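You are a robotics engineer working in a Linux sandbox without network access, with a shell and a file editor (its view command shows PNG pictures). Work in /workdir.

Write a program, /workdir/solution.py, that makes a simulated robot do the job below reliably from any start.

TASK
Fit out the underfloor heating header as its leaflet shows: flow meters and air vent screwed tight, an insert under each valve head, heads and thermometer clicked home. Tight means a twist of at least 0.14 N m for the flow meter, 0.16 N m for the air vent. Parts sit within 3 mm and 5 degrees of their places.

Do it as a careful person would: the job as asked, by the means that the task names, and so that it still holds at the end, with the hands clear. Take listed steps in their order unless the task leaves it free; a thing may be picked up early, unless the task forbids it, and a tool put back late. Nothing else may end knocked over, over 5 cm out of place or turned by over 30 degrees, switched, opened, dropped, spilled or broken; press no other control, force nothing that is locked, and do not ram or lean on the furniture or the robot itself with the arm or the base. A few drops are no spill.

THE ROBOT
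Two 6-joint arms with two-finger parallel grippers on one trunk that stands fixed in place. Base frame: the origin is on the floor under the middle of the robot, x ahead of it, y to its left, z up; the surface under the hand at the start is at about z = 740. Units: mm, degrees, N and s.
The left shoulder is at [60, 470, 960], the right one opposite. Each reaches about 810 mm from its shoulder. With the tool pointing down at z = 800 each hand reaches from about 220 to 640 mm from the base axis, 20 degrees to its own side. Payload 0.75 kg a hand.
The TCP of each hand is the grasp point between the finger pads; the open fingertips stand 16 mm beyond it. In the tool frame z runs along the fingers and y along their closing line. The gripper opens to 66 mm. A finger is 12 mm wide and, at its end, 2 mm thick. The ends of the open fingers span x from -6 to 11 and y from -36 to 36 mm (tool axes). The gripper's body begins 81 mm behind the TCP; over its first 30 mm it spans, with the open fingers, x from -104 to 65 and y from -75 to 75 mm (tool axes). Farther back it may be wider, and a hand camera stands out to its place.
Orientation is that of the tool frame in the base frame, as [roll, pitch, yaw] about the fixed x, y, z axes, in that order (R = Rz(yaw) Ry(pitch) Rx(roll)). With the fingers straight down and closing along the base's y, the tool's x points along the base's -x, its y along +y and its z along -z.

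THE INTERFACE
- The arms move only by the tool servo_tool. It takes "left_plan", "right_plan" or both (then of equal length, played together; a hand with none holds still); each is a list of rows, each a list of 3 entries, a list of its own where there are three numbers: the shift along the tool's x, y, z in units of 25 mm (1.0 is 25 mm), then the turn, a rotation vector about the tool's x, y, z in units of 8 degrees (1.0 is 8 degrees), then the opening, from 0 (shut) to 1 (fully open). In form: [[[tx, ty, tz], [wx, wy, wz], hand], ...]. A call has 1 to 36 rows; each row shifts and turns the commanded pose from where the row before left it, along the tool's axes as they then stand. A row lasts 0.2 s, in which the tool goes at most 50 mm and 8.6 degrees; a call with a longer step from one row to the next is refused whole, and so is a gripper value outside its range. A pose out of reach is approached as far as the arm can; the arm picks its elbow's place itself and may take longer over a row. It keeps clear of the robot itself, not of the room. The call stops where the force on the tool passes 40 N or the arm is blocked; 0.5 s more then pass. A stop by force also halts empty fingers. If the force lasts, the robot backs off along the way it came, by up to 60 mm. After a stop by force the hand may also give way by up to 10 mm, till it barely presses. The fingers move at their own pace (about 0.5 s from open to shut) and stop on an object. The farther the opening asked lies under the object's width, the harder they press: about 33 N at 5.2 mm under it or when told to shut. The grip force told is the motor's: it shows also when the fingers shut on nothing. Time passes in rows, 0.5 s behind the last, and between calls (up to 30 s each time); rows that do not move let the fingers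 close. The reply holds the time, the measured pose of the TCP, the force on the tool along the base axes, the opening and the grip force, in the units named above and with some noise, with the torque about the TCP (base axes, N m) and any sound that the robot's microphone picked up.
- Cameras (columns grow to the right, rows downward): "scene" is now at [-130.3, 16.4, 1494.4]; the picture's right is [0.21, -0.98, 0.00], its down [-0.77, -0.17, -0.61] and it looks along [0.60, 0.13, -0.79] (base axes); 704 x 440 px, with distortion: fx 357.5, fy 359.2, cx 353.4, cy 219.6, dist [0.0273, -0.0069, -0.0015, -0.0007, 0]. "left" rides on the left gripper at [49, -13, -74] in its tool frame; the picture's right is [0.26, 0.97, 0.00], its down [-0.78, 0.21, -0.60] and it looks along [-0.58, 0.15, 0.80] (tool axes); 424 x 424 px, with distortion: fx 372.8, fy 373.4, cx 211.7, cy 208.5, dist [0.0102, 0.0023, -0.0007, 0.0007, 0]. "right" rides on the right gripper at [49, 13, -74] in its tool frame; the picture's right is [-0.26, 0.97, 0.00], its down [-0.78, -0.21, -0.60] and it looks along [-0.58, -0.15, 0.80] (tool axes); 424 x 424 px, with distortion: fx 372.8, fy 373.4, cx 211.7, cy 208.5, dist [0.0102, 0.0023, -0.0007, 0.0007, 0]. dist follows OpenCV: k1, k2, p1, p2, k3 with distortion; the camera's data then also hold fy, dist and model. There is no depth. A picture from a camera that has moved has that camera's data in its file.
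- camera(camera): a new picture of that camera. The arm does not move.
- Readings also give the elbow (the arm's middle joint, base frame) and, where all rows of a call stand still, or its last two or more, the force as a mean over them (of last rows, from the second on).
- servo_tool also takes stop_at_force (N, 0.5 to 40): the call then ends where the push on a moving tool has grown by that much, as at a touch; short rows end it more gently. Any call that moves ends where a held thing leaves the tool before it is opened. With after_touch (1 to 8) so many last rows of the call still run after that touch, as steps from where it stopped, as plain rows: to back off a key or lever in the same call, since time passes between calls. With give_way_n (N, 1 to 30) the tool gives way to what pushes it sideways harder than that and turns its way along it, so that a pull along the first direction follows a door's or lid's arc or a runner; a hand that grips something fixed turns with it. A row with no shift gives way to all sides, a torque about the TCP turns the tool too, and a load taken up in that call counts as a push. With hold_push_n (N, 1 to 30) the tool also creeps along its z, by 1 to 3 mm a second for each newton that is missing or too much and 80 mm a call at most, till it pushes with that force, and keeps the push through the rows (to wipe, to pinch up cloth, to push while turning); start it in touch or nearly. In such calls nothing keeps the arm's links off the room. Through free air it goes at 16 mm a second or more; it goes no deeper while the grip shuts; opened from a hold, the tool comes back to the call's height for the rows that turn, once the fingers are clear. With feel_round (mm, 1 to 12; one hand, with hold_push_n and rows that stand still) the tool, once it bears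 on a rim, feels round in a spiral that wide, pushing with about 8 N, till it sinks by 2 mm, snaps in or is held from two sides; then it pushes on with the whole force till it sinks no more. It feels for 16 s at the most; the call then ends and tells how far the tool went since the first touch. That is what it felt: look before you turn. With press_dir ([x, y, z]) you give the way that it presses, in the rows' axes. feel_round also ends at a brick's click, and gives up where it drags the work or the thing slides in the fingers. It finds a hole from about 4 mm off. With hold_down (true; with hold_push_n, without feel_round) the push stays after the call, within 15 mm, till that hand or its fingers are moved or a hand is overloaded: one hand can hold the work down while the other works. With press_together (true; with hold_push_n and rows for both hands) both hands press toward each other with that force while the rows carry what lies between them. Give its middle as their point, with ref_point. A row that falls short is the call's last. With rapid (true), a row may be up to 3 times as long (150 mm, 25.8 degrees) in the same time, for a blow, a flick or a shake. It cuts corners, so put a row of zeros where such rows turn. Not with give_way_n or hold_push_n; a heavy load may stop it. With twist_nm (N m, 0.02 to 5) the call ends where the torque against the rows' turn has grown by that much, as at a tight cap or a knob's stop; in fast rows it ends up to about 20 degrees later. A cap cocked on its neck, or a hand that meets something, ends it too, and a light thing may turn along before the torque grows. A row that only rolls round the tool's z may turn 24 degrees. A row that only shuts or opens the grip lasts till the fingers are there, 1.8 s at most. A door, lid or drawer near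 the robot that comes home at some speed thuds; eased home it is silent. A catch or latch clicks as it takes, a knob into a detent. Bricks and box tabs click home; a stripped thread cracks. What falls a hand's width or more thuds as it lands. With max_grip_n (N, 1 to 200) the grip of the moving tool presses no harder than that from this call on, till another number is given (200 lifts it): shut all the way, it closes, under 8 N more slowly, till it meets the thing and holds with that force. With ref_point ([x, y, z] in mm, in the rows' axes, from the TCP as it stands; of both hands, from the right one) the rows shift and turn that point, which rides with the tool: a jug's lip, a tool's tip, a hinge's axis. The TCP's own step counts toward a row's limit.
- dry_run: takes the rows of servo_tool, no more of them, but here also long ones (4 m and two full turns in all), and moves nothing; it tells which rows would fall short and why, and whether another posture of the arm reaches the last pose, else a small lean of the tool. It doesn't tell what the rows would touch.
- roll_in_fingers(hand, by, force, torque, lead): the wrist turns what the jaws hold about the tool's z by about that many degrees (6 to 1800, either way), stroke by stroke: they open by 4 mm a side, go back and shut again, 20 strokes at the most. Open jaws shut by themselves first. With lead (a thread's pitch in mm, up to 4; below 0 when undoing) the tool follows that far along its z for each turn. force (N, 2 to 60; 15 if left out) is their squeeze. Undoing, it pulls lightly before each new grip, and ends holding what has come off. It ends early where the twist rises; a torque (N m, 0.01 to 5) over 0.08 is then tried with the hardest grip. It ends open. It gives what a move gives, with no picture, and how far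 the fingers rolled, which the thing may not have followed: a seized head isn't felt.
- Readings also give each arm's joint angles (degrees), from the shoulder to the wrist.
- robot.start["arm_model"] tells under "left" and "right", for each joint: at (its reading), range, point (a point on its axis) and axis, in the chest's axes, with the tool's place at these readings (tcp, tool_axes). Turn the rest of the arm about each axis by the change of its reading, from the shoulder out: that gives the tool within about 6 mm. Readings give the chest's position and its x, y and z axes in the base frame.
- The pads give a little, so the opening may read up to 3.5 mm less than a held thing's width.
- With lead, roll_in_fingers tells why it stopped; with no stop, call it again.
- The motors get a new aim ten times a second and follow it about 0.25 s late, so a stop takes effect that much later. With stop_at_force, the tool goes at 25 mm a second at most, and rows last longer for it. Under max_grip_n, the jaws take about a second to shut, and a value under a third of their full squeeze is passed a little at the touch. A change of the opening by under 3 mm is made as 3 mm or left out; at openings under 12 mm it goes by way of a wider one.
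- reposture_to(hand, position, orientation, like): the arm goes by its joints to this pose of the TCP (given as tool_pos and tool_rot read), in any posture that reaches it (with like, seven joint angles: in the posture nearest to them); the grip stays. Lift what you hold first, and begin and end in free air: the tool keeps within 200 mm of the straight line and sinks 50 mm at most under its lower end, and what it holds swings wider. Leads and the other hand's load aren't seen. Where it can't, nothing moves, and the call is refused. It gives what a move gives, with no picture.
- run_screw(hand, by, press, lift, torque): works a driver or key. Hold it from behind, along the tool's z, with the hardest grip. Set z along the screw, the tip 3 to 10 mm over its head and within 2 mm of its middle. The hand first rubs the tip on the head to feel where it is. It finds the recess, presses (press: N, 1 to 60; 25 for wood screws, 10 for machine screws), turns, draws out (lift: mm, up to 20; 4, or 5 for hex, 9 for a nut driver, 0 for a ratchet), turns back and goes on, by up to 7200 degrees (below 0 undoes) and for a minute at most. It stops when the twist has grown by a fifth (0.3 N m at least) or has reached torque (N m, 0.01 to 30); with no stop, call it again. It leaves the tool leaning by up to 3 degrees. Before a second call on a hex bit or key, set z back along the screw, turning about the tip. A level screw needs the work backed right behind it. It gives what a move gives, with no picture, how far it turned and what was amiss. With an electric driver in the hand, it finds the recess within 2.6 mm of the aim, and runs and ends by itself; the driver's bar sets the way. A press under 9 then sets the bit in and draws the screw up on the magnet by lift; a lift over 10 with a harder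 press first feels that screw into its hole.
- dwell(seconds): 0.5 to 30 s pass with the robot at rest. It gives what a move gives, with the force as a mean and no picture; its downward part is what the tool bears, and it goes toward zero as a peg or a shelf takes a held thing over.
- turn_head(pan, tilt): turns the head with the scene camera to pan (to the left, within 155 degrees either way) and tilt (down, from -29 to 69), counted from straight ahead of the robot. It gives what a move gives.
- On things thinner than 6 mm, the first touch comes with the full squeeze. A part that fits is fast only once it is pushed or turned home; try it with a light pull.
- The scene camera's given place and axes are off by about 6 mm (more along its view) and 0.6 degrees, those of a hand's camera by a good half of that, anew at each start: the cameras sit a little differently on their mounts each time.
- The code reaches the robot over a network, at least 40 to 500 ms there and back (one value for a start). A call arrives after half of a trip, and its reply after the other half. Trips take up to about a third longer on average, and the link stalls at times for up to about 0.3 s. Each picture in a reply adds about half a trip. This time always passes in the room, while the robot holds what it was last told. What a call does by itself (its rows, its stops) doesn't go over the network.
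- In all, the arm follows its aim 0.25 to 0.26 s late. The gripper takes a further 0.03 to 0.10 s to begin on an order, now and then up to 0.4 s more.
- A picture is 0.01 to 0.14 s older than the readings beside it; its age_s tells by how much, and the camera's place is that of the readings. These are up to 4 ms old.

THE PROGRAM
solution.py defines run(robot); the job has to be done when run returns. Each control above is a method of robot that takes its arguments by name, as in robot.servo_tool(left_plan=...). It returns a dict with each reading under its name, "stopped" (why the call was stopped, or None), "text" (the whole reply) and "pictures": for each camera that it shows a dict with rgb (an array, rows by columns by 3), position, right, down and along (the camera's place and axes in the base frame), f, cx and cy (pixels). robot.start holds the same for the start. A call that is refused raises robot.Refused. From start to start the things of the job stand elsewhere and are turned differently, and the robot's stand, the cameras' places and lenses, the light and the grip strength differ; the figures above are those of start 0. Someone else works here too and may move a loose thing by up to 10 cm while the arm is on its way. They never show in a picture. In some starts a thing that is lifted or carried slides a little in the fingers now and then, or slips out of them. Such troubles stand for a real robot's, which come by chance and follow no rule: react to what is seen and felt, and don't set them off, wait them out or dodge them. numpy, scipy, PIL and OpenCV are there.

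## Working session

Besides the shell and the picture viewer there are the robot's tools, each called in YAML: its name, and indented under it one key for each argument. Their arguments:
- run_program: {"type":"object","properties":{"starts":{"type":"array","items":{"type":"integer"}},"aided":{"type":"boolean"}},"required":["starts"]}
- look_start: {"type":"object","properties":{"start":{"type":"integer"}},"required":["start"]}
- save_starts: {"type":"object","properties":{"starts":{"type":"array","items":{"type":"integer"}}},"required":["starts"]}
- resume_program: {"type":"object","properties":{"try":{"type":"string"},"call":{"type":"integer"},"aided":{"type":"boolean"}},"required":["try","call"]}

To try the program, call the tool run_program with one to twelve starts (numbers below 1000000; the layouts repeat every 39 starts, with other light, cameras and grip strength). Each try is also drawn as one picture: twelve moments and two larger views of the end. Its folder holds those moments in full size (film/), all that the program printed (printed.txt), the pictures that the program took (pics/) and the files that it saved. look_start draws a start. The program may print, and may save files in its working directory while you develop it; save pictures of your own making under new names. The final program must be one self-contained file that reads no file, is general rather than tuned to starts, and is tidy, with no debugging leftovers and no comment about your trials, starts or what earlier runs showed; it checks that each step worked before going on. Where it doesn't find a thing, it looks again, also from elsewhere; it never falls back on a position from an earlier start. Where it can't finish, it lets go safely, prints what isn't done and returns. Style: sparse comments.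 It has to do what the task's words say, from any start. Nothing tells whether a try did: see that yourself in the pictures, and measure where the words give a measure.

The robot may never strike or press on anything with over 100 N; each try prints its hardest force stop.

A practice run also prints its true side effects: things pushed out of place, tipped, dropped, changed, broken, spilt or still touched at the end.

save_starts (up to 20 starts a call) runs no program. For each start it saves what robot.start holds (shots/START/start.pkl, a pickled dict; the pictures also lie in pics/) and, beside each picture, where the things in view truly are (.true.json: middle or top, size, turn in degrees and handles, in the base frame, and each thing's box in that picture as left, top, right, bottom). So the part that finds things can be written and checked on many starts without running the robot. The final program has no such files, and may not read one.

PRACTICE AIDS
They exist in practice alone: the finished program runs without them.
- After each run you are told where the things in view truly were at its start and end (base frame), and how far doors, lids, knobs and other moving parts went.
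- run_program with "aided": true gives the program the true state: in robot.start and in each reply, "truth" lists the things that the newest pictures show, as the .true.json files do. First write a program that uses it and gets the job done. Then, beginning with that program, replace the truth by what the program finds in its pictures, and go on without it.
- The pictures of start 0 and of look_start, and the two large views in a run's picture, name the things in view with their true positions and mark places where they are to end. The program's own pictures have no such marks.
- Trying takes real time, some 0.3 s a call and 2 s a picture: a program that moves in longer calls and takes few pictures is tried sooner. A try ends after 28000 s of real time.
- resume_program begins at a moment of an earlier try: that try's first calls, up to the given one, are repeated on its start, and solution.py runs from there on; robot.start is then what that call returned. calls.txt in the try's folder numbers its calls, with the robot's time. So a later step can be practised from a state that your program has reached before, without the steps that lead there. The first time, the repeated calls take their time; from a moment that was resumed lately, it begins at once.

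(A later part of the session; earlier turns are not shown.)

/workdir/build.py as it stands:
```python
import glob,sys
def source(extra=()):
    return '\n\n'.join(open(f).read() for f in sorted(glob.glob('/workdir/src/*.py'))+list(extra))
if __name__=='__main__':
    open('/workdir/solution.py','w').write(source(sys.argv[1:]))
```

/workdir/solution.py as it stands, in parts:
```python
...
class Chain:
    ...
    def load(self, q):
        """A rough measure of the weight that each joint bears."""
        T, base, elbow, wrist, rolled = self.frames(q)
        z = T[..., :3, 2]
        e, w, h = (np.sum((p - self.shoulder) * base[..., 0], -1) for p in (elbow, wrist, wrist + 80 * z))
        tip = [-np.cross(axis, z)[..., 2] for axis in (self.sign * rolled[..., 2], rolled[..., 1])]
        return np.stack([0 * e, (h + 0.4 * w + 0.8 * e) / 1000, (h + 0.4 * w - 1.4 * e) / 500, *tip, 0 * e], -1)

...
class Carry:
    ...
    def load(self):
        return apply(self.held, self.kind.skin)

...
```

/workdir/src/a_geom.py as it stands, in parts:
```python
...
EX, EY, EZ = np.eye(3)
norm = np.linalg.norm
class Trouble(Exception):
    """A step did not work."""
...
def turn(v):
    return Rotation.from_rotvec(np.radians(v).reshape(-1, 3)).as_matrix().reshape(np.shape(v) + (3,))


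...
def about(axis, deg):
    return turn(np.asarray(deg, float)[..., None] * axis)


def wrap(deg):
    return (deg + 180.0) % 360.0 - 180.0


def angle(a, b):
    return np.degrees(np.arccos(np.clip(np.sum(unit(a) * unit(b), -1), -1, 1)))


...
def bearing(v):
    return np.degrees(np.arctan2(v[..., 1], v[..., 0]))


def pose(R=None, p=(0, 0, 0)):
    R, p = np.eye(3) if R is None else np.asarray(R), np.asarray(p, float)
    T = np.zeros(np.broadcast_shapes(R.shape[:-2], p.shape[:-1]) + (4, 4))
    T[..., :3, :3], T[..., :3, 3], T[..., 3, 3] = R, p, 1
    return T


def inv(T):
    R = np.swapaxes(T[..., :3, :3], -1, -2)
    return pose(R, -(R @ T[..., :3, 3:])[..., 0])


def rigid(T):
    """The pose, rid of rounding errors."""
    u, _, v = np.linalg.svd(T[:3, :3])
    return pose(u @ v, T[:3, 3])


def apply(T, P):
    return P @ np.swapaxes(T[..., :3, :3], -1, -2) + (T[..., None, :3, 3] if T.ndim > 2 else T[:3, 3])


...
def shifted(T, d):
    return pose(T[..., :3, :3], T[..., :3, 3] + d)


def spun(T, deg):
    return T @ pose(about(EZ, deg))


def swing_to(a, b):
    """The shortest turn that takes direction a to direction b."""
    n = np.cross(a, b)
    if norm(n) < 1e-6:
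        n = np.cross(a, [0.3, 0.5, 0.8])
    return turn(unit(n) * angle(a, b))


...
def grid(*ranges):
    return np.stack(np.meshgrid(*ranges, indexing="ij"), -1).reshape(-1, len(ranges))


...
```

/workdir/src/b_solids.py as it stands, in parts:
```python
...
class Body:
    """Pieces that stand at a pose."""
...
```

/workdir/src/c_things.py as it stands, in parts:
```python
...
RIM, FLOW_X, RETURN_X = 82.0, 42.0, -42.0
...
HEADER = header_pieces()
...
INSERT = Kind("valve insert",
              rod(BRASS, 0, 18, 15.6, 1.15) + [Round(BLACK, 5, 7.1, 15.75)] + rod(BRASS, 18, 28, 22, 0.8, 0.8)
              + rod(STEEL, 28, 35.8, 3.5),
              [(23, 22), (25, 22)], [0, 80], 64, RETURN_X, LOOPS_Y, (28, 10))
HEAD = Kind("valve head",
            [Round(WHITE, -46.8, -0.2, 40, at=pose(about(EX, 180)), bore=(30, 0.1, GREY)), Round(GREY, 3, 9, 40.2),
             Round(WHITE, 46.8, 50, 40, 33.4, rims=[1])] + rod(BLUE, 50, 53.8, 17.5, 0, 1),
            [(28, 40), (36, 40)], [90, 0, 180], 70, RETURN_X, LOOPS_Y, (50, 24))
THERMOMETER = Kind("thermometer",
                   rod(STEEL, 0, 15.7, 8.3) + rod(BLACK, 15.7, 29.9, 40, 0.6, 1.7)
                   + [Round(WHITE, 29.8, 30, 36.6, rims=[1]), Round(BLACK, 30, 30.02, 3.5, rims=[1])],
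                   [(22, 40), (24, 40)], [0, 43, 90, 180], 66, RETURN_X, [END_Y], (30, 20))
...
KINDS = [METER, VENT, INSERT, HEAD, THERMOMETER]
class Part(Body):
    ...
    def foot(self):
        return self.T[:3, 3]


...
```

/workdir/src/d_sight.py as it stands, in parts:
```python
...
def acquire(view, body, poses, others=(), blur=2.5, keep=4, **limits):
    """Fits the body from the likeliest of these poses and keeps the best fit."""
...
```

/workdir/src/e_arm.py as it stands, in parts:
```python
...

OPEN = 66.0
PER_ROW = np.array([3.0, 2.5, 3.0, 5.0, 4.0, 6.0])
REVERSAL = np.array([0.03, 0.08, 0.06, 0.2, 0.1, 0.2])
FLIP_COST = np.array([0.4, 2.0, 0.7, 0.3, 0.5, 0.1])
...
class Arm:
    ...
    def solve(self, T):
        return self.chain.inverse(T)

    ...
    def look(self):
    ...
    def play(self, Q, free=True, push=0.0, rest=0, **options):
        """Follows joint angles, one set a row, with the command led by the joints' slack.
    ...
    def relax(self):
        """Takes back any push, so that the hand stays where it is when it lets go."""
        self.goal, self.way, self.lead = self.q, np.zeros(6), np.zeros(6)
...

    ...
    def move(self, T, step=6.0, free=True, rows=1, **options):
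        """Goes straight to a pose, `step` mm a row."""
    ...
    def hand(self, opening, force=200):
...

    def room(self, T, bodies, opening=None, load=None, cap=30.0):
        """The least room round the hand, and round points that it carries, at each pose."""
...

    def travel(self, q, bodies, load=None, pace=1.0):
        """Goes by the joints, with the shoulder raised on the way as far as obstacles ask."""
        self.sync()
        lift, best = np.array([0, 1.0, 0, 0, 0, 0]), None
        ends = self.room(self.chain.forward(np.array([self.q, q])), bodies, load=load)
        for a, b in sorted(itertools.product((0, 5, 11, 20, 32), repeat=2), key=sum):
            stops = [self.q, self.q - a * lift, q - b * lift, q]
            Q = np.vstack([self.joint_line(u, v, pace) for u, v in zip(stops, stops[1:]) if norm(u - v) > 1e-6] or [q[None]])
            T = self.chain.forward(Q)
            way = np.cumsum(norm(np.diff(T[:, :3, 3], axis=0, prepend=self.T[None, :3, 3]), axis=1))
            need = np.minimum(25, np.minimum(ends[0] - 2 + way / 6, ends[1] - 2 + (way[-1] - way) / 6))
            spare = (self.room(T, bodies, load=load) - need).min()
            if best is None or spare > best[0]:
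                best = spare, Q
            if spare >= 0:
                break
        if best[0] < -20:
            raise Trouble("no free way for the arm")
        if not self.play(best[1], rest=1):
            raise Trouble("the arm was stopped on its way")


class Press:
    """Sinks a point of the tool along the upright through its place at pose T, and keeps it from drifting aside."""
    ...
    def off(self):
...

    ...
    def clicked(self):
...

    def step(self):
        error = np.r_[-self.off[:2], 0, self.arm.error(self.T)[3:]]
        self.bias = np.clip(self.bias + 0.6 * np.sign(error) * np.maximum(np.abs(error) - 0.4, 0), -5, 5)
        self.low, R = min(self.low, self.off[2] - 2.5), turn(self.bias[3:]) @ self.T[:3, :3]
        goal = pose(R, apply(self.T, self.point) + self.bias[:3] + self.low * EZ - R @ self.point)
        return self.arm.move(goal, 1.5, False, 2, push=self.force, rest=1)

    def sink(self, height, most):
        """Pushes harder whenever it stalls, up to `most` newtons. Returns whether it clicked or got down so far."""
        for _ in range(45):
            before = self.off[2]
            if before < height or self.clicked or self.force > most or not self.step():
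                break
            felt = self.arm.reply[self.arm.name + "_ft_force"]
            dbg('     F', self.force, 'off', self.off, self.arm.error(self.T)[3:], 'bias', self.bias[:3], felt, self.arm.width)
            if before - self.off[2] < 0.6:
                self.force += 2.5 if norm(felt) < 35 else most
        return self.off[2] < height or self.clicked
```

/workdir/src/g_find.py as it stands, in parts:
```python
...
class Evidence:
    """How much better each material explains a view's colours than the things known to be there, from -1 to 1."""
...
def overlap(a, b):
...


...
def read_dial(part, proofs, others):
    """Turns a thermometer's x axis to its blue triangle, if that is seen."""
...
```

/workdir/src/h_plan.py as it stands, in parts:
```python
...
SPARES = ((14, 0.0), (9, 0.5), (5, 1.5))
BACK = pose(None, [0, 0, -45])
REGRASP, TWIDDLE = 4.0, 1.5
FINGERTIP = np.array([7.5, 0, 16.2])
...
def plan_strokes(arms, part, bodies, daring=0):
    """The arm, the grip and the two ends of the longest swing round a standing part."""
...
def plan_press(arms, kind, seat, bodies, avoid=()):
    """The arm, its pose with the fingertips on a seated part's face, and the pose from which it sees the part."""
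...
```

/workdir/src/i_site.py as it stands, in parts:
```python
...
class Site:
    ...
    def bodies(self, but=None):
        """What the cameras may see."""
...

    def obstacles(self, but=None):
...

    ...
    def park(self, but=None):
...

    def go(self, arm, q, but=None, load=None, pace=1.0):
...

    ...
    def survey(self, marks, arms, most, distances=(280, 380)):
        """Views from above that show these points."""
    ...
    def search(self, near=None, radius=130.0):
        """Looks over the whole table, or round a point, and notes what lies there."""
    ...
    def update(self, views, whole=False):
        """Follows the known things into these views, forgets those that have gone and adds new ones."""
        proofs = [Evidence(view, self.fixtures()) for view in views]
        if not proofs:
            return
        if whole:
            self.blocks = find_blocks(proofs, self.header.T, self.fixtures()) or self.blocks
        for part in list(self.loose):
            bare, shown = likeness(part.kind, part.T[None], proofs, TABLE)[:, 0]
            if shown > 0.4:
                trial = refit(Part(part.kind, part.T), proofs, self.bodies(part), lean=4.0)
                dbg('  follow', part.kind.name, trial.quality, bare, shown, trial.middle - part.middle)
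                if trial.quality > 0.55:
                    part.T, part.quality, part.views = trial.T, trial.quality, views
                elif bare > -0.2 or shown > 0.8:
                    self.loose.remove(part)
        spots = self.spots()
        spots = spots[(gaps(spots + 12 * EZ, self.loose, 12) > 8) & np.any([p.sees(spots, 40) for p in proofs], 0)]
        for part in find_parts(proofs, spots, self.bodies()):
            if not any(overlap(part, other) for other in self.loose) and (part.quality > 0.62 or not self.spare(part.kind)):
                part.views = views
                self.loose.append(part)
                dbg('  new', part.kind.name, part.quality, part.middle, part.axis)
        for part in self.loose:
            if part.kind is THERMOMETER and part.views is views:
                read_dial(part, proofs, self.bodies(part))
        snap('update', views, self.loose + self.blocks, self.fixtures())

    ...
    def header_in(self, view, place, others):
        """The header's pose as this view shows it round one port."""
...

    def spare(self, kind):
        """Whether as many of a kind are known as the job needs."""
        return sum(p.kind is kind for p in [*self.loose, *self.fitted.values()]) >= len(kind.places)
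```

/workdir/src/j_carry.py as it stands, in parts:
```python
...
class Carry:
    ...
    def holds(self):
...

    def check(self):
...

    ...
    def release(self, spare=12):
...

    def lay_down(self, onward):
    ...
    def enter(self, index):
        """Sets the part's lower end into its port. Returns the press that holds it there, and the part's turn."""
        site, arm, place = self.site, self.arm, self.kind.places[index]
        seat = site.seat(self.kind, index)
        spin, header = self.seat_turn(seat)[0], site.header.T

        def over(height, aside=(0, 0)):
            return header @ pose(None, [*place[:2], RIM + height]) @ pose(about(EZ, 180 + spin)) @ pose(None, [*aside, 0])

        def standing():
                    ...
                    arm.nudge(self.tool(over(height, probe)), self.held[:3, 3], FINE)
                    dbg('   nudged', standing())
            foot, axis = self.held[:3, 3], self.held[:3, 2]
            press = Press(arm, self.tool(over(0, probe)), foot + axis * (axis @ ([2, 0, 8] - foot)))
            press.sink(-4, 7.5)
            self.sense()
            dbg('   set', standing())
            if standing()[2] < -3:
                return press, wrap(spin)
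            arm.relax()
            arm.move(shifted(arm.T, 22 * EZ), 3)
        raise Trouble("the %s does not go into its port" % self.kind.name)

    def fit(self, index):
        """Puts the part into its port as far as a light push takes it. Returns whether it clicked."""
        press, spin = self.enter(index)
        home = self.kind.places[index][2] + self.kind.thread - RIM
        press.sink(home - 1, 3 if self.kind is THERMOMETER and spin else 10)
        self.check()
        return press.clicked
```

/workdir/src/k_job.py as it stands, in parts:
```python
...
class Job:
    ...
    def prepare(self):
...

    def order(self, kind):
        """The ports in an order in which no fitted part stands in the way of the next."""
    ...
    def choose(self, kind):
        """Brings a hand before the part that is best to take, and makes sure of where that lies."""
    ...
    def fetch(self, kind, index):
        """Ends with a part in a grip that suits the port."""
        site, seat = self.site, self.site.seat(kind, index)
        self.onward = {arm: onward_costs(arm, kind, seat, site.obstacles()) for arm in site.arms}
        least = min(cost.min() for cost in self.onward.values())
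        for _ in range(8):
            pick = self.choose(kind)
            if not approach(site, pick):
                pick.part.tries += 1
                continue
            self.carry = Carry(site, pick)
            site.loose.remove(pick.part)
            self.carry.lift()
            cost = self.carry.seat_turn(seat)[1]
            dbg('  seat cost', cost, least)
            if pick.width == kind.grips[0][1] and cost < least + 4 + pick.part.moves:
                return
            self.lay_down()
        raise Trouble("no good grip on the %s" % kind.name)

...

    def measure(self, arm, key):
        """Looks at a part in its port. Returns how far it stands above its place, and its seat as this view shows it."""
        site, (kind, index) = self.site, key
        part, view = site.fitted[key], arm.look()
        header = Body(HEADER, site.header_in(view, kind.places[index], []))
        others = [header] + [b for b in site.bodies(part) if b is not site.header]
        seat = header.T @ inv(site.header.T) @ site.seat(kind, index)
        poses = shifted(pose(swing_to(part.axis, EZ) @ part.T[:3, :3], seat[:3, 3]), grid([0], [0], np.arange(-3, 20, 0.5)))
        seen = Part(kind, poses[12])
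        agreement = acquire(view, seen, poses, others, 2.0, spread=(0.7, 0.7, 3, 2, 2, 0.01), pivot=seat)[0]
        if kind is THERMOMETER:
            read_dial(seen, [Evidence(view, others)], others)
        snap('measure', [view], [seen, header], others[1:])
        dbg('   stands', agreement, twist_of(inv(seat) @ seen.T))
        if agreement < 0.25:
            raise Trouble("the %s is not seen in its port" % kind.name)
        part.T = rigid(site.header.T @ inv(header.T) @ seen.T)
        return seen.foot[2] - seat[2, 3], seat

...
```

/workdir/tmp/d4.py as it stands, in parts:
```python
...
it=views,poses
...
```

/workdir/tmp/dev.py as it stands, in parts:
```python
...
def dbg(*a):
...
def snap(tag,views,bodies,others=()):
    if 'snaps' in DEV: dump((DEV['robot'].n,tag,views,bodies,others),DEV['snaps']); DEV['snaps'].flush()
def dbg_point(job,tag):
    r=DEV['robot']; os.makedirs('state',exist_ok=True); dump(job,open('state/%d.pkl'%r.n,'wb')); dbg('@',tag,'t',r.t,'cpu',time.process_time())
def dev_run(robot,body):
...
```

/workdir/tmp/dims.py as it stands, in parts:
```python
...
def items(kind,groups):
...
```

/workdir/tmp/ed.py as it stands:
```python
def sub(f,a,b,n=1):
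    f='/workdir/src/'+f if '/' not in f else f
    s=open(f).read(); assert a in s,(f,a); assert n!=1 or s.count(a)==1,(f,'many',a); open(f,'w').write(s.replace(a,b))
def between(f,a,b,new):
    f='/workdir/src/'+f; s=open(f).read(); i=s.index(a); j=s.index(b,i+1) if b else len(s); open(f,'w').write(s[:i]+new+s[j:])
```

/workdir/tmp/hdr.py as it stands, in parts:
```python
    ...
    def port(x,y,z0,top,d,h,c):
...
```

```bash
cd /workdir && export OMP_NUM_THREADS=1 OPENBLAS_NUM_THREADS=1; python3 - <<'EOF'
exec(open('/workdir/tmp/ed.py').read())
between('e_arm.py','    def step(self):',None,'''    def step(self):
        """Returns whether the push may go on."""
        error = np.r_[-self.off[:2], 0, self.arm.error(self.T)[3:]]
        self.bias = np.clip(self.bias + 0.5 * np.sign(error) * np.maximum(np.abs(error) - 0.5, 0), -5, 5)
        self.low, R = min(self.low, self.off[2] - 2.5), turn(self.bias[3:]) @ self.T[:3, :3]
        goal = pose(R, apply(self.T, self.point) + self.bias[:3] + self.low * EZ - R @ self.point)
        done = self.arm.move(goal, 1.5, False, 2, push=self.force, rest=1)
        felt = self.arm.reply[self.arm.name + "_ft_force"]
        dbg('     F', self.force, 'off', self.off, self.arm.error(self.T)[3:], 'bias', self.bias[:3], felt, self.arm.width)
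        return done and felt[2] < 33

    def sink(self, height, most):
        """Pushes harder whenever it stalls, up to `most` newtons. Returns whether it clicked or got down so far."""
        for _ in range(45):
            before = self.off[2]
            if before < height or self.clicked or self.force > most or not self.step():
                break
            if before - self.off[2] < 0.6:
                self.force += 2.5
        return self.off[2] < height or self.clicked

    def settle(self):
        """Pushes a little harder, until it sinks no more."""
        for k in range(5):
            before = self.off[2]
            self.force += 2.5
            if not self.step() or k and before - self.off[2] < 0.2:
                break
''')
between('j_carry.py','    def fit(self, index):',None,'''    def fit(self, index):
        """Puts the part into its port as far as a light push takes it. Returns whether it clicked."""
        press, spin = self.enter(index)
        depth = RIM - self.kind.places[index][2] - self.kind.thread + 1
        press.sink(-8 if self.kind is THERMOMETER else -depth, 10)
        self.check()
        return press.clicked
''')
sub('j_carry.py','press, spin = self.enter(index)','press = self.enter(index)')
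sub('j_carry.py','return press, wrap(spin)','return press')
sub('j_carry.py',''' Returns the press that holds it there, and the part's turn."""''',''' Returns the press that holds it there."""''')
between('k_job.py','    def measure(self',None,'''    def measure(self, view, key):
        """Finds a part in its port. Returns how far it stands above its place, and its seat as this view shows it."""
        site, (kind, index) = self.site, key
        part = site.fitted[key]
        header = Body(HEADER, site.header_in(view, kind.places[index], []))
        others = [header] + [b for b in site.bodies(part) if b is not site.header]
        seat = header.T @ inv(site.header.T) @ site.seat(kind, index)
        poses = shifted(pose(swing_to(part.axis, EZ) @ part.T[:3, :3], seat[:3, 3]), grid([0], [0], np.arange(-3, 20, 0.5)))
        seen = Part(kind, poses[12])
        agreement = acquire(view, seen, poses, others, 2.0, spread=(0.7, 0.7, 3, 3, 3, 0.01), pivot=seat)[0]
        if kind is THERMOMETER:
            read_dial(seen, [Evidence(view, others)], others)
        snap('measure', [view], [seen, header], others[1:])
        dbg('   stands', agreement, seen.foot - seat[:3, 3], 'tilt', angle(seen.axis, seat[:3, 2]), 'spin', bearing((inv(seat) @ seen.T)[:3, 0]))
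        if agreement < 0.3:
            raise Trouble("the %s is not seen in its port" % kind.name)
        part.T = rigid(site.header.T @ inv(header.T) @ seen.T)
        return seen.foot[2] - seat[2, 3], seat

    def misfit(self, key):
        """A fitted part's height over its place, its tilt and its turn, as last seen."""
        T = inv(self.site.seat(*key)) @ self.site.fitted[key].T
        return T[2, 3], angle(T[:3, 2], EZ), bearing(T[:3, 0]) * (key[0] is THERMOMETER)

    def stand_by(self, key):
        """Brings an open hand before a part that is to be turned. Returns the arm, its grip and the ends of its swing."""
        site, kind = self.site, key[0]
        arm, G, ends = plan_strokes(site.arms, Part(kind, site.seat(*key)), site.obstacles(site.fitted[key]))
        dbg('  strokes', arm.name, ends[0] - ends[1], 'slant', angle(G[:3, 2], -EZ), G[2, 3])
        site.go(arm, arm.solve(spun(pose(None, site.fitted[key].foot), ends[0]) @ G @ BACK))
        arm.hand(kind.grips[0][1] + 10, 25)
        return arm, G, ends

    def stroke(self, arm, swing, force, push=0.0):
        """Grips, swings through these poses and opens again. Returns the twist that was felt at the end."""
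        opening = arm.opening
        arm.hand(0, force)
        if arm.width < opening - 16:
            arm.hand(opening)
            raise Trouble("the fingers have shut on nothing")
        arm.play(arm.solve(swing[1:]), free=False, push=push, rest=1)
        torque = arm.torque(swing[-1, :3, 3])
        dbg('    stroke', arm.width, round(torque, 2), arm.reply[arm.name + '_ft_force'], arm.error(swing[-1]))
        if push:
            arm.relax()
        arm.hand(opening, force)
        return torque

    def screw(self, key):
        """Turns a part clockwise, stroke by stroke, until it is down and the fingers slip on it."""
        arm, G, (start, end) = self.stand_by(key)
        spins, count = np.linspace(start, end, int((start - end) / 6) + 3), int(np.ceil(240 / (start - end)))
        heights, twists = [], []
        for _ in range(14):
            height, seat = self.measure(arm.look(), key)
            heights.append(height)
            stalled = len(heights) > 1 and heights[-2] - height < 0.25
            if stalled and height < 0.8:
                rise = twists[-1] - min(twists)
                dbg('  rise', rise, twists)
                if rise > 0.16 or len(heights) > 2 and heights[-3] - height < 0.25:
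                    arm.move(arm.T @ BACK)
                    return
            swing = spun(pose(None, seat[:3, 3] + np.clip(height - 0.6, 0, 9) * EZ), spins) @ G
            arm.move(swing[0], 4)
            felt = []
            for _ in range(count):
                felt.append(self.stroke(arm, swing, 30 if stalled else 25, 6 * (stalled and height > 1)))
                arm.play(arm.solve(swing[-2::-1]), rest=1)
            twists.append(np.mean(felt))
        raise Trouble("the %s does not screw down" % key[0].name)

    def align(self, key):
        """Turns the thermometer in its pocket until the triangle is at the front."""
        arm, G, (start, end) = self.stand_by(key)
        for _ in range(10 + int(180 / (start - end))):
            height, seat = self.measure(arm.look(), key)
            spin = np.clip(self.misfit(key)[2], end - start, start - end)
            if abs(spin) < 1.5:
                break
            first = np.clip(bearing((arm.T @ inv(G))[:3, 0] @ about(EZ, start)) + start, end + max(spin, 0), start + min(spin, 0))
            grip = pose(None, seat[:3, 3] + height * EZ)
            arm.move(spun(grip, first - np.sign(spin) * -2) @ G @ pose(None, [0, 0, -8]), 4)
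            arm.move(spun(grip, first) @ G, 2)
            self.stroke(arm, spun(grip, np.linspace(first, first - spin, int(abs(spin) / 5) + 4)) @ G, 12)
        arm.move(arm.T @ BACK)

    def press(self, key):
        """Presses a part home with the fingertips on its top."""
        site, (kind, index) = self.site, key
        part, tried = site.fitted[key], []
        for most in (27.5, 30, 32.5):
            arm, T, V = plan_press(site.arms, kind, site.seat(kind, index), site.obstacles(part), tried)
            dbg('  press', arm.name, 'slant', angle(T[:3, 2], -EZ))
            tried.append(T[:3, 2])
            site.go(arm, arm.solve(V))
            arm.hand(OPEN)
            height, seat = self.measure(arm.look(), key)
            T = seat @ inv(site.seat(kind, index)) @ T
            arm.move(shifted(V, max(T[2, 3] - V[2, 3] + height + 30, 0) * EZ))
            arm.hand(kind.face[1], 20)
            arm.move(shifted(T, (height + 20) * EZ), 5)
            arm.move(shifted(T, (height + 7) * EZ), 3)
            press = Press(arm, T, FINGERTIP)
            if press.sink(1.2 if kind is INSERT or key in self.clicked else -3, most):
                press.settle()
            if press.clicked:
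                self.clicked.add(key)
            arm.relax()
            arm.move(shifted(arm.T, 18 * EZ), 3)
            arm.hand(OPEN)
            arm.move(arm.T @ pose(None, [0, 0, -15]))
            arm.move(V)
            self.measure(arm.look(), key)
            if self.home(key, len(tried)):
                return
        raise Trouble("the %s does not go home" % kind.name)

    def home(self, key, presses=0):
        height, tilt, _ = self.misfit(key)
        if key in self.clicked:
            return height < 1.2 + 0.3 * presses and tilt < 2 + 0.6 * presses
        return height < 0.8 and tilt < 3 and (key[0] is INSERT or presses > 1)

    def fit(self, key):
        site, (kind, index) = self.site, key
        if key not in site.fitted:
            self.fetch(kind, index)
            dbg_point(self, 'held')
            carry = self.carry
            if carry.fit(index):
                self.clicked.add(key)
            carry.release()
            site.fitted[key], self.carry = carry.part, None
            self.measure(carry.arm.look(), key)
            dbg_point(self, 'placed')
        if kind.thread:
            return self.screw(key)
        if abs(self.misfit(key)[2]) > 2:
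            self.align(key)
        if not self.home(key):
            self.press(key)
        if abs(self.misfit(key)[2]) > 3:
            raise Trouble("the %s is turned out of true" % kind.name)

    def in_port(self, key):
        """Looks into a port, from a second side if need be, whether the part is there."""
        site, seat = self.site, self.site.seat(*key)
        site.fitted[key] = Part(key[0], seat)
        for _ in range(2):
            for view in site.survey(apply(seat, (key[0].length + 6) * EZ[None]), site.arms, 1, (150, 210)):
                with contextlib.suppress(Trouble):
                    return self.measure(view, key)
        del site.fitted[key]

    def recover(self, key):
        """Frees the hands after a step has failed, and finds out where the part is."""
        site, carry = self.site, self.carry
        if carry and carry.holds():
            carry.arm.relax()
            carry.arm.move(shifted(carry.arm.T, 30 * EZ))
            return self.lay_down()
        self.carry, places = None, [carry.arm.T[:3, 3], carry.part.middle] if carry else [site.seat(*key)[:3, 3]]
        for arm in site.arms:
            arm.back_off(site.obstacles())
        if not (carry or key in site.fitted) or norm(places[0][:2] - site.seat(*key)[:2, 3]) < 70 and self.in_port(key):
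            return
        known = site.count(key[0])
        for near in places + [None]:
            if site.count(key[0]) <= known:
                site.search(near)

    def attempt(self, key):
        for tries in range(5):
            try:
                dbg('==', key[0].name, key[1])
                dbg_point(self, 'begin')
                if tries or self.carry:
                    self.recover(key)
                self.fit(key)
                return self.done.add(key)
            except (Trouble, self.site.robot.Refused) as trouble:
                print("%s %d: %s" % (key[0].name, key[1] + 1, trouble))
                dbg('TROUBLE', trouble)
        with contextlib.suppress(Trouble):
            self.recover(key)

    def work(self):
        for kind in KINDS:
            for index in self.order(kind):
                if (kind, index) not in self.done and (kind is not HEAD or (INSERT, index) in self.done):
                    self.attempt((kind, index))
        self.site.park()
''')
sub('k_job.py','''spun(grip, first - np.sign(spin) * -2)''','''spun(grip, first + 2 * np.sign(spin))''')
between('i_site.py','    def spare(self',None,'''    def count(self, kind):
        return sum(p.kind is kind for p in [*self.loose, *self.fitted.values()])
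''')
sub('i_site.py','(part.quality > 0.62 or not self.spare(part.kind))','(part.quality > 0.62 or missing)')
sub('i_site.py','''            if not any(overlap(part''','''            missing = self.count(part.kind) < len(part.kind.places)
            if not any(overlap(part''')
sub('e_arm.py','''    def travel(self''','''    def back_off(self, bodies):
        """Lets go and draws the hand out from between things."""
        if self.room(self.T, bodies) < 20:
            self.relax()
            self.hand(max(self.width + 6, self.opening), 20)
            with contextlib.suppress(Trouble):
                self.move(self.T @ BACK, 4)

    def travel(self''')
sub('h_plan.py','''BACK = pose(None, [0, 0, -45])
''','')
sub('e_arm.py','''OPEN = 66.0
''','''OPEN = 66.0
BACK = pose(None, [0, 0, -45])
''')
sub('k_job.py','''        for _ in range(8):
            pick = self.choose(kind)''','''        for _ in range(8):
            pick = self.choose(kind)''')
EOF
grep -n "def lay_down" -A8 src/k_job.py; cat > tmp/main.py <<'EOF'
def run(robot):
    def body(job,resumed):
        if not resumed: job.prepare()
        if job.carry:
            fetch=job.fetch
            def once(kind,index): job.fetch=fetch; del job.__dict__['fetch']; job.carry=held
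            held,job.carry=job.carry,None; job.fetch=once
        job.work()
        print('done',len(job.done))
    dev_run(robot,body)
EOF
sed -i 's/def dbg_point(job,tag):/def dbg_point(job,tag):\n    if "fetch" in job.__dict__: return/' tmp/dev.py; grep -n "dbg_point" -A2 tmp/dev.py
```

```text
67:    def lay_down(self):
68-        carry = self.carry
69-        carry.lay_down(self.onward)
70-        self.carry = None
71-        self.site.loose.append(carry.part)
72-        self.site.update([carry.arm.look()])
73-
74-    def measure(self, view, key):
75-        """Finds a part in its port. Returns how far it stands above its place, and its seat as this view shows it."""
46:def dbg_point(job,tag):
47-    if "fetch" in job.__dict__: return
48-    r=DEV['robot']; os.makedirs('state',exist_ok=True); dump(job,open('state/%d.pkl'%r.n,'wb')); dbg('@',tag,'t',r.t,'cpu',time.process_time())
```

```bash
cd /workdir && export OMP_NUM_THREADS=1 OPENBLAS_NUM_THREADS=1; cat > tmp/sm.py <<'EOF'
import sys,pickle,re,glob,os,numpy as np
def summary(run):
    L=open(run+'/log.txt').read().split('\n'); out=[]; cur=None
    for l in L:
        w=l.split()
        if len(w)<2: continue
        if w[1]=='==': cur=dict(n=w[0],name=w[-2][:4]+w[-1],picks=0,puts=0,probes=0,press=0,strokes=0,ev=[],st=''); out.append(cur)
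        elif w[1]=='END': print(' ',l)
        elif cur is None:
            if w[1] in('calibrated','!!') or 'Error' in l: print(' ',l[:150])
        elif w[1]=='shut': cur['picks']+=1
        elif w[1]=='put': cur['puts']+=1
        elif w[1]=='set': cur['probes']+=1
        elif w[1]=='press': cur['press']+=1
        elif w[1]=='stroke': cur['strokes']+=1
        elif w[1]=='rise': cur['st2']='rise '+w[2]
        elif w[1]=='survey': cur['ev'].append(w[0]+' search'+w[2])
        elif w[1]=='stands': cur['st']=' '.join(w[2:-2 if 'ther' not in cur['name'] else None])
        elif w[1]=='TROUBLE': cur['ev'].append(l[:90])
        elif w[1]=='!!': cur['ev'].append(re.sub(r'\(.*','',l)[:60].replace('!! ','').replace('heard: ',''))
        elif w[1:3]==['in','hand']:
            x=[abs(float(v.strip('[]'))) for v in w[5:11]]
            if max(x[:3])>2.5 or max(x[3:5])>5 or float(w[3])<.4: cur['ev'].append('%s slid %s %s'%(w[0],w[3],' '.join(w[5:11])))
        elif 'Error' in l or 'Refused' in l or 'Exit' in l: cur['ev'].append(l[:200])
    for c in out: print('  %s %s pk%d pt%d pr%d ps%d st%d %s %s'%(c['n'],c['name'],c['picks'],c['puts'],c['probes'],c['press'],c['strokes'],c['st'],c.get('st2','')),'; '.join(c['ev'])[:600])
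    last={}
    for n,k,a,r in pickle.load(open(run+'/log.pkl','rb')):
        for t in r.get('truth') or []:
            if t['centre'][2]>815 and t['name'] in('flow meter','air vent','valve insert','valve head','thermometer'): last[(t['name'].split()[-1][:3],round(t['centre'][0]/3),round(t['centre'][1]/3))]=(n,t)
    best={}
    for k,(n,t) in sorted(last.items(),key=lambda x:-x[1][0]):
        if sum(b[0]==k[0] for b in best)<(1 if k[0] in('ven','the') else 3) and not any(b[0]==k[0] and abs(b[2]-k[2])<9 for b in best): best[k]=t
    if best: print('  true:',' '.join('%s z%.0f t%d%s'%(k[0],t['centre'][2],t['tilt'],' y%d'%t['yaw'] if k[0]=='the' else '') for k,t in sorted(best.items())))
for a in sys.argv[1:]:
    for run in sorted(glob.glob('/workdir/runs/%s*'%a)): print(os.path.basename(run)); summary(run)
EOF
python3 tmp/sm.py 023; python3 build.py tmp/dev.py tmp/main.py; python3 -m pyflakes solution.py 2>/dev/null | head
```

```text
023_start0
  1190 END t 2723.50 cpu 57.15
  940 head1 pk1 pt0 pr1 ps1 st0 0.62 [0.6 0.3 1.1 -0.9  945 search3; 1007 snap
  1013 head2 pk2 pt1 pr1 ps2 st0 0.65 [0.4 -0.1 0.5 -0.4  1094 snap; 1120 stopped in row 3 
  1126 ther0 pk1 pt0 pr1 ps1 st0 0.53 [-0.7 -0.9 -0.4 -1.0 0.8 -1.0]  1183 snap
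```

run_program:
  starts: [1,2]
  aided: true

```text
start 1: the program ran to its end; ended at 2482 s after 1245 calls; force stops 8, the hardest at 40 N; side effects: none; picture: runs/024_start1/film.png
truly, at the start (base frame, mm): valve insert middle [626.0, 207.0, 758.0], turned -136.0 degrees; valve insert middle [405.0, -8.0, 758.0], turned 76.0 degrees; valve insert middle [438.0, 310.0, 758.0], turned 66.0 degrees; flow meter middle [577.0, 140.0, 753.0], turned -171.0 degrees; valve head middle [511.0, -444.0, 760.0], turned 113.0 degrees; flow meter middle [460.0, 59.0, 757.0], turned -153.0 degrees; valve head middle [521.0, -357.0, 760.0], turned -18.0 degrees; flow meter middle [689.0, 319.0, 753.0], turned 73.0 degrees; valve head middle [523.0, -256.0, 760.0], turned 69.0 degrees; air vent middle [386.0, -150.0, 756.0], turned 45.0 degrees; thermometer middle [404.0, -226.0, 755.0], turned 94.0 degrees; drilled block middle [607.0, -285.0, 751.0], turned -90.0 degrees; drilled block middle [527.0, 238.0, 750.0], turned -90.0 degrees
truly, at the end (base frame, mm): valve insert middle [515.0, 55.0, 822.0], turned 156.0 degrees; valve insert middle [514.0, -55.0, 823.0], turned 64.0 degrees; valve insert middle [515.0, 0.0, 823.0], turned 105.0 degrees; flow meter middle [599.0, 55.0, 844.0], turned 154.0 degrees; valve head middle [515.0, -55.0, 837.0], turned -107.0 degrees; flow meter middle [599.0, -55.0, 844.0], turned -156.0 degrees; valve head middle [515.0, 0.0, 837.0], turned -108.0 degrees; flow meter middle [599.0, 0.0, 844.0], turned 151.0 degrees; valve head middle [515.0, 55.0, 837.0], turned -108.0 degrees; air vent middle [599.0, -125.0, 844.0], turned 140.0 degrees; thermometer middle [515.0, -125.0, 821.0], turned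 -91.0 degrees; small flush button middle [452.0, 490.0, 752.0], turned -90.0 degrees; large flush button middle [527.0, 490.0, 752.0], turned -90.0 degrees; button bezel middle [447.0, 601.0, 746.0], turned -90.0 degrees; drilled block middle [527.0, 238.0, 750.0], turned -90.0 degrees; red tray middle [512.0, -580.0, 752.0], turned -90.0 degrees
truly, parts that move: bench vice screw bar turns from 0 (shut) to 200 (open) degrees: 0 at the start, 0 to 0 on the way, 0 at the end; bench vice jaw slides from 0 (shut) to 80 (open) mm: 0 at the start, 0 to 0 on the way, 0 at the end; press tool jaw turns from 0 (shut) to 85 (open) degrees: -0 at the start, -0 to -0 on the way, -0 at the end
flow meter 2: the fingers have shut on nothing
done 11

start 2: the program ran to its end; ended at 2402 s after 1206 calls; force stops 20, the hardest at 40 N; side effects: none; picture: runs/024_start2/film.png
truly, at the start (base frame, mm): valve insert middle [394.0, 274.0, 758.0], turned -95.0 degrees; valve insert middle [755.0, 269.0, 758.0], turned -171.0 degrees; valve insert middle [413.0, 101.0, 758.0], turned 152.0 degrees; flow meter middle [642.0, 246.0, 753.0], turned -131.0 degrees; valve head middle [401.0, -122.0, 760.0], turned 68.0 degrees; flow meter middle [634.0, 146.0, 753.0], turned 2.0 degrees; valve head middle [448.0, -353.0, 760.0], turned -116.0 degrees; flow meter middle [453.0, 31.0, 756.0], turned -119.0 degrees; valve head middle [389.0, -204.0, 760.0], turned 30.0 degrees; air vent middle [724.0, -369.0, 756.0], turned -119.0 degrees; thermometer middle [536.0, -401.0, 755.0], turned 164.0 degrees; drilled block middle [527.0, 238.0, 750.0], turned -90.0 degrees; drilled block middle [607.0, -285.0, 751.0], turned -90.0 degrees
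truly, at the end (base frame, mm): valve insert middle [514.0, 55.0, 823.0], turned -167.0 degrees; valve insert middle [515.0, 0.0, 822.0], turned -139.0 degrees; flow meter middle [599.0, -55.0, 844.0], turned 111.0 degrees; valve head middle [515.0, 55.0, 837.0], turned -160.0 degrees; flow meter middle [599.0, 55.0, 844.0], turned 153.0 degrees; valve head middle [515.0, -1.0, 838.0], turned -107.0 degrees; flow meter middle [599.0, 0.0, 844.0], turned 119.0 degrees; valve head middle [515.0, -55.0, 837.0], turned -112.0 degrees; air vent middle [599.0, -125.0, 844.0], turned 174.0 degrees; thermometer middle [515.0, -125.0, 821.0], turned -91.0 degrees; small flush button middle [452.0, 490.0, 752.0], turned -90.0 degrees; large flush button middle [527.0, 490.0, 752.0], turned -90.0 degrees; button bezel middle [447.0, 601.0, 746.0], turned -90.0 degrees; drilled block middle [527.0, 238.0, 750.0], turned -90.0 degrees; red tray middle [512.0, -580.0, 752.0], turned -90.0 degrees; black bridge middle [532.0, 595.0, 748.0], turned -90.0 degrees
truly, parts that move: bench vice screw bar turns from 0 (shut) to 200 (open) degrees: 0 at the start, 0 to 0 on the way, 0 at the end; bench vice jaw slides from 0 (shut) to 80 (open) mm: 0 at the start, 0 to 0 on the way, 0 at the end; press tool jaw turns from 0 (shut) to 85 (open) degrees: -0 at the start, -0 to -0 on the way, -0 at the end
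flow meter 2: the fingers have shut on nothing
flow meter 2: the fingers have shut on nothing
valve insert 1: a straight move leaves the arm's reach
done 11
```

```bash
cd /workdir && export OMP_NUM_THREADS=1 OPENBLAS_NUM_THREADS=1; ls runs | tail -4; python3 tmp/sm.py 024
```

```text
022_start0
023_start0
024_start1
024_start2
024_start1
  20 calibrated left 7 [-0.2 -0.1 -0.3 1.4 -0.9 -5.3] [559.7 -33.1 740.3 0.0 0.0 -0.0]
  36 calibrated right 7 [-0.2 0.0 -0.1 -0.8 0.6 2.0] [557.9 -34.3 740.5 0.0 0.0 -0.3]
  1245 END t 2481.70 cpu 156.97
  71 mete2 pk2 pt1 pr1 ps0 st18 0.63 [-0.0 -0.3 0.1] tilt 0.23 rise 0.40 85 slid 0.40 [1.3 -0.2 2.4 1.6 20.8 0.3]; 146 stopped in row 12 ; 156 stopped in row 3 ; 160 stopped in row 18 ; 166 stopped in row 6 ; 170 stopped in row 9 
  220 mete1 pk2 pt1 pr1 ps0 st21 0.61 [-0.6 0.0 -0.3] tilt 0.11  373 stopped in row 3 ; 377 TROUBLE the fingers have shut on nothing
  377 mete1 pk0 pt0 pr0 ps0 st12 0.58 [-0.4 -0.0 -0.3] tilt 0.19 rise 0.16 380 search1
  445 mete0 pk2 pt1 pr1 ps0 st18 0.54 [-0.4 -0.1 0.1] tilt 0.12 rise 0.37 563 stopped in row 13 ; 567 stopped in row 10 
  599 vent0 pk1 pt0 pr1 ps0 st18 0.45 [-0.1 -0.2 0.1] tilt 0.62 rise 0.34 
  733 inse2 pk1 pt0 pr1 ps1 st0 0.40 [-0.1 -0.0 0.5] tilt 2.90  
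  804 inse1 pk1 pt0 pr1 ps3 st0 0.45 [-0.1 0.2 0.4] tilt 2.05  
  918 inse0 pk1 pt0 pr1 ps1 st0 0.44 [0.1 0.1 0.6] tilt 2.11  
  986 head0 pk1 pt0 pr1 ps1 st0 0.70 [-0.3 -0.3 0.5] tilt 0.41  1044 snap
  1052 head1 pk1 pt0 pr1 ps1 st0 0.62 [-0.3 -0.2 0.6] tilt 1.91  1109 snap
  1118 head2 pk1 pt0 pr1 ps1 st0 0.62 [-0.6 -0.4 0.2] tilt 0.37  1172 snap
  1180 ther0 pk1 pt0 pr1 ps1 st0 0.75 [0.3 0.8 -0.4] tilt 0.09 spin 0.31  1194 slid 0.76 [-2.2 0.0 2.6 0.2 0.4 0.3]; 1236 snap; 1237 stopped in row 5 
  true: hea z837 t0 hea z837 t1 hea z837 t0 ins z823 t5 ins z823 t3 ins z822 t2 met z844 t0 met z844 t0 met z844 t0 the z821 t0 y-91 ven z844 t0
024_start2
  22 calibrated left 7 [-1.1 -0.3 0.4 3.3 1.1 0.5] [552.8 -32.1 739.5 0.0 0.0 0.3]
  40 calibrated right 7 [0.8 0.3 -0.4 -0.1 -2.5 1.0] [560.9 -22.6 739.7 0.0 0.0 1.1]
  1206 END t 2402.40 cpu 119.97
  71 mete2 pk1 pt0 pr1 ps0 st18 0.63 [-0.2 -0.2 0.1] tilt 0.16 rise 0.62 96 stopped in row 5 ; 108 stopped in row 9 ; 112 stopped in row 8 ; 122 stopped in row 8 ; 126 stopped in row 10 ; 136 stopped in row 18 ; 158 stopped in row 18 ; 164 stopped in row 18 
  190 mete1 pk1 pt0 pr1 ps0 st2 0.59 [-0.3 -0.4 4.4] tilt 0.14  241 stopped in row 6 ; 245 TROUBLE the fingers have shut on nothing
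  245 mete1 pk0 pt0 pr0 ps0 st3 0.59 [-0.3 0.2 4.1] tilt 0.54  248 search1; 269 stopped in row 9 ; 273 TROUBLE the fingers have shut on nothing
  273 mete1 pk0 pt0 pr0 ps0 st20 0.56 [-0.7 -0.0 -0.3] tilt 0.26 rise 0.74 276 search1; 289 stopped in row 3 ; 301 stopped in row 3 ; 307 stopped in row 15 ; 329 stopped in row 7 ; 351 stopped in row 3 
  377 mete0 pk2 pt1 pr1 ps0 st18 0.52 [-0.4 -0.2 -0.0] tilt 0.18 rise 0.36 443 stopped in row 7 ; 465 stopped in row 10 ; 471 stopped in row 8 ; 499 stopped in row 9 
  525 vent0 pk2 pt1 pr1 ps0 st18 0.44 [-0.2 -0.5 0.3] tilt 0.24 rise 0.22 
  679 inse2 pk1 pt0 pr1 ps1 st0 0.45 [-0.2 -0.0 0.0] tilt 0.45  
  746 inse1 pk1 pt0 pr1 ps1 st0 0.50 [-0.0 -0.0 -0.3] tilt 0.66  
  809 inse0 pk1 pt0 pr0 ps0 st0   822 slid 0.52 [-2.7 -0.4 -1.9 0.7 1.3 0.0]; 825 TROUBLE a straight move leaves the arm's reach
  825 inse0 pk1 pt1 pr1 ps2 st0 0.36 [-0.1 -0.0 0.5] tilt 2.92  930 stopped in row 3 
  938 head0 pk1 pt0 pr1 ps1 st0 0.46 [-0.2 0.1 -0.1] tilt 0.12  994 snap
  1002 head1 pk1 pt0 pr1 ps1 st0 0.61 [-0.2 -0.1 1.0] tilt 2.39  1005 search3; 1072 snap
  1080 head2 pk1 pt0 pr1 ps1 st0 0.61 [-0.3 -0.1 0.3] tilt 0.81  1136 snap
  1144 ther0 pk1 pt0 pr1 ps1 st0 0.76 [0.3 0.7 0.2] tilt 1.56 spin -0.57  1197 snap
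  true: hea z837 t0 hea z838 t2 hea z837 t0 ins z823 t5 ins z822 t0 ins z822 t0 met z844 t0 met z844 t0 met z844 t0 the z821 t2 y-91 ven z844 t0
```

```bash
cd /workdir && export OMP_NUM_THREADS=1 OPENBLAS_NUM_THREADS=1; ls -l --time-style=full-iso runs/024_start1/state runs/024_start2/state | awk '{print $7,$9}' | sed -n '3,5p;30,36p;66,80p' | cut -c1-40 | tr '\n' ' '; ls -l --time-style=full-iso runs/024_start*/log.txt; awk '$1>=71 && $1<=190' runs/024_start2/log.txt | grep -v nudged | cut -c1-150
```

```text
04:25:04.426437916 1000.pkl 04:25:46.210439678 1026.pkl 04:26:18.229273181 1052.pkl 04:20:13.105130914 804.pkl 04:20:40.986426804 820.pkl 04:21:25.314428674 845.pkl 04:23:05.040856602 918.pkl 04:23:26.420693394 931.pkl 04:24:00.438435217 953.pkl 04:24:37.826436794 986.pkl 04:17:34.953310035 760.pkl 04:18:11.650420505 785.pkl 04:18:37.830421610 809.pkl 04:18:56.898422414 822.pkl 04:19:06.580780222 825.pkl 04:19:51.277753912 848.pkl 03:54:21.125021362 85.pkl 04:20:36.030426595 875.pkl 04:21:58.234430062 938.pkl 04:22:26.341197742 953.pkl 04:23:12.194433182 979.pkl -rw-r--r-- 1 agent agent 53419 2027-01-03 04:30:58.628280648 +0000 runs/024_start1/log.txt
-rw-r--r-- 1 agent agent 54231 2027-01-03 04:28:22.101267831 +0000 runs/024_start2/log.txt
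71   new valve head 0.86 [456.8 -346.1 759.3] [0.4 0.9 0.0]
71   new valve head 0.80 [393.7 -200.3 759.6] [-0.9 -0.5 0.0]
71   new valve head 0.79 [406.7 -118.1 759.7] [-0.4 -0.9 0.0]
71   new thermometer 0.81 [545.2 -394.6 760.6] [0.0 0.0 1.0]
71   new flow meter 0.82 [648.1 263.9 755.2] [-0.6 -0.8 0.0]
71   new flow meter 0.75 [623.7 155.6 754.4] [1.0 0.1 -0.0]
71   new air vent 0.69 [735.5 -355.6 753.9] [0.5 0.9 -0.0]
71   new flow meter 0.69 [449.5 28.9 753.9] [0.6 0.8 0.1]
71   new valve insert 0.79 [752.9 280.7 765.0] [-0.0 0.0 1.0]
71   new valve insert 0.75 [392.7 277.5 763.4] [0.0 0.0 1.0]
71 == flow meter 2
71 @ begin t 181.40 cpu 24.41
71  pick left [648.1 263.9 755.2] slant 59 cost 4.42 1.49 open 14.00 True False
74   follow flow meter 0.92 -0.89 1.00 [-0.5 -0.0 -1.0]
74   follow flow meter 0.88 -0.94 0.86 [-0.1 -0.5 -0.4]
74  pick left [647.6 263.9 754.2] slant 59 cost 4.06 1.49 open 14.00 True True
78   close 0.92 [0.3 0.1 0.2] 0.05
81   at grip [0.6 -0.6 1.4 -0.0 -0.4 0.2]
83   shut 24.50 29.80
85     in hand 0.82 slid [-0.0 -0.2 0.3 -0.5 -0.1 -0.0] slant 59.15 w 24.50
85   seat cost 2.35 0.05
85 @ held t 213.80 cpu 26.39
87     in hand 0.82 slid [-0.0 0.0 0.0 0.0 0.1 -0.0] slant 59.24 w 24.50
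89     in hand 0.81 slid [0.0 -0.0 -0.0 -0.0 -0.0 -0.0] slant 59.20 w 24.50
89     header 0.00 [-0.1 0.1 -0.4 0.0 0.0 -0.0]
89    over 26 [2.0 -1.7 31.1 0.1 -0.4 -0.0]
91     in hand 0.76 slid [-0.0 -0.0 -0.0 -0.0 0.1 -0.0] slant 59.29 w 24.50
91     header 0.48 [-0.0 -0.3 -0.7 0.2 -0.1 0.0]
91    over 12 [-3.9 -1.7 2.2 -0.6 1.0 0.2]
92      F 0.00 off [2.8 -1.5 2.6] [0.1 0.4 0.1] bias [1.1 -1.0 0.0] [-19.1 13.6 6.9] 24.50
93      F 2.50 off [-1.2 0.3 -4.5] [-0.1 -0.0 0.2] bias [-0.1 -0.5 0.0] [23.1 -16.0 -11.6] 24.50
94     in hand 0.78 slid [0.0 0.0 -0.0 -0.0 -0.0 0.0] slant 59.27 w 24.50
94    set [-1.0 -0.6 -4.7 0.1 0.1 -0.3]
95      F 2.50 off [-0.2 -0.2 -9.6] [-0.3 -0.1 0.4] bias [0.2 -0.6 0.0] [-9.4 9.2 7.4] 24.50
96 !! stopped in row 5 (left hand): the force on the tool passed its limit at 40 N (the readings are from after the stop); the commanded pose is now t
96      F 2.50 off [-0.3 0.0 -9.6] [-0.6 -0.3 0.4] bias [0.2 -0.6 0.0] [-1.5 3.3 -1.8] 24.50
100     header 0.72 [-0.2 0.0 -0.4 0.0 0.0 -0.0]
100    stands 0.68 [0.2 0.1 4.8] tilt 0.52 spin 111.47
100 @ placed t 238.80 cpu 27.18
100   strokes right 84.00 slant 46.00 30.61
105     header 0.39 [0.3 -0.8 -0.4 -0.1 -0.0 -0.1]
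105    stands 0.60 [-0.2 -0.4 4.7] tilt 0.15 spin 111.54
108 !! stopped in row 9 (right hand): the force on the tool passed its limit at 40 N (the readings are from after the stop); the commanded pose is now
108     stroke 24.50 -0.16 [-9.0 -3.4 -3.7] [-0.6 1.5 0.4 0.2 0.8 -51.0]
112 !! stopped in row 8 (right hand): the force on the tool passed its limit at 40 N (the readings are from after the stop); the commanded pose is now
112     stroke 24.50 -0.15 [-11.0 -3.2 -2.6] [-2.8 -1.4 -15.9 -0.2 2.3 -60.0]
116     stroke 23.00 0.22 [-19.7 -19.9 10.4] [-5.1 0.2 -18.3 0.4 1.3 -1.6]
119     header 0.44 [0.4 -0.3 -0.0 -0.0 -0.1 -0.1]
119    stands 0.68 [-0.2 -0.3 4.0] tilt 0.16 spin 111.68
122 !! stopped in row 8 (right hand): the force on the tool passed its limit at 40 N (the readings are from after the stop); the commanded pose is now
122     stroke 24.50 -0.20 [-8.2 -1.9 -0.5] [0.1 3.0 2.4 0.2 0.5 -57.7]
126 !! stopped in row 10 (right hand): the force on the tool passed its limit at 40 N (the readings are from after the stop); the commanded pose is no
126     stroke 24.50 -0.12 [-1.9 -0.6 -0.7] [-2.5 0.2 -15.5 -0.2 2.3 -48.5]
130     stroke 23.80 0.27 [-20.3 -21.7 9.3] [-5.5 0.7 -16.8 0.3 1.4 -0.7]
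133     header 0.43 [0.6 -0.1 0.2 -0.0 -0.0 -0.1]
133    stands 0.68 [-0.1 -0.3 3.4] tilt 0.05 spin 111.81
136 !! stopped in row 18 (right hand): the force on the tool passed its limit at 40 N (the readings are from after the stop); the commanded pose is no
136     stroke 24.50 0.35 [-18.2 -18.8 1.0] [-0.0 0.5 -0.0 0.5 -0.2 0.1]
140     stroke 24.50 0.21 [-21.1 -23.4 10.3] [-4.1 0.9 -15.6 -0.1 1.6 -0.6]
144     stroke 24.50 0.34 [-20.1 -22.1 0.9] [-0.7 0.7 0.9 0.2 0.2 -0.2]
147     header 0.42 [0.5 -0.3 0.0 0.0 -0.1 -0.1]
147    stands 0.65 [-0.1 -0.3 2.5] tilt 0.21 spin 111.93
150     stroke 24.50 0.34 [-26.5 -27.3 4.0] [0.9 -0.1 0.1 0.1 0.1 0.1]
154     stroke 24.50 0.39 [-17.8 -20.0 -0.6] [-0.3 0.5 1.6 -0.1 0.5 -0.2]
158 !! stopped in row 18 (right hand): the force on the tool passed its limit at 40 N (the readings are from after the stop); the commanded pose is no
158     stroke 24.50 0.31 [-14.4 -14.7 2.4] [0.5 0.3 -0.1 0.0 0.4 0.7]
161     header 0.48 [0.6 0.2 0.1 -0.1 -0.1 -0.0]
161    stands 0.64 [-0.4 -0.6 1.4] tilt 0.25 spin 111.98
164 !! stopped in row 18 (right hand): the force on the tool passed its limit at 40 N (the readings are from after the stop); the commanded pose is no
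164     stroke 24.50 0.24 [-16.3 -18.2 0.4] [-0.8 0.9 -2.2 0.1 0.3 0.6]
168     stroke 24.50 0.24 [-21.3 -22.2 7.8] [-4.1 1.2 -14.4 0.2 1.8 0.1]
172     stroke 24.50 0.36 [-27.1 -26.6 3.3] [0.8 0.5 1.2 -0.0 0.1 0.3]
175     header 0.42 [0.6 0.0 0.1 -0.0 -0.0 -0.1]
175    stands 0.65 [-0.1 -0.5 0.3] tilt 0.11 spin 112.11
178     stroke 24.50 0.63 [-21.3 -22.8 1.7] [-2.4 0.6 -0.9 1.4 0.4 -1.5]
182     stroke 24.50 0.56 [-21.5 -23.5 1.1] [-0.4 0.6 0.4 1.2 0.3 -1.0]
186     stroke 24.50 0.57 [-23.0 -25.3 2.9] [-2.0 0.6 -1.4 1.0 0.4 -1.0]
189     header 0.42 [0.4 -0.4 0.0 -0.1 -0.1 -0.1]
189    stands 0.63 [-0.2 -0.2 0.1] tilt 0.16 spin 112.24
189   rise 0.62 [-0.0 -0.0 0.3 0.3 0.3 0.6]
190 == flow meter 1
190 @ begin t 470.60 cpu 30.56
190  pick left [449.5 28.9 753.9] slant 65 cost 4.68 0.39 open 14.00 True False
```

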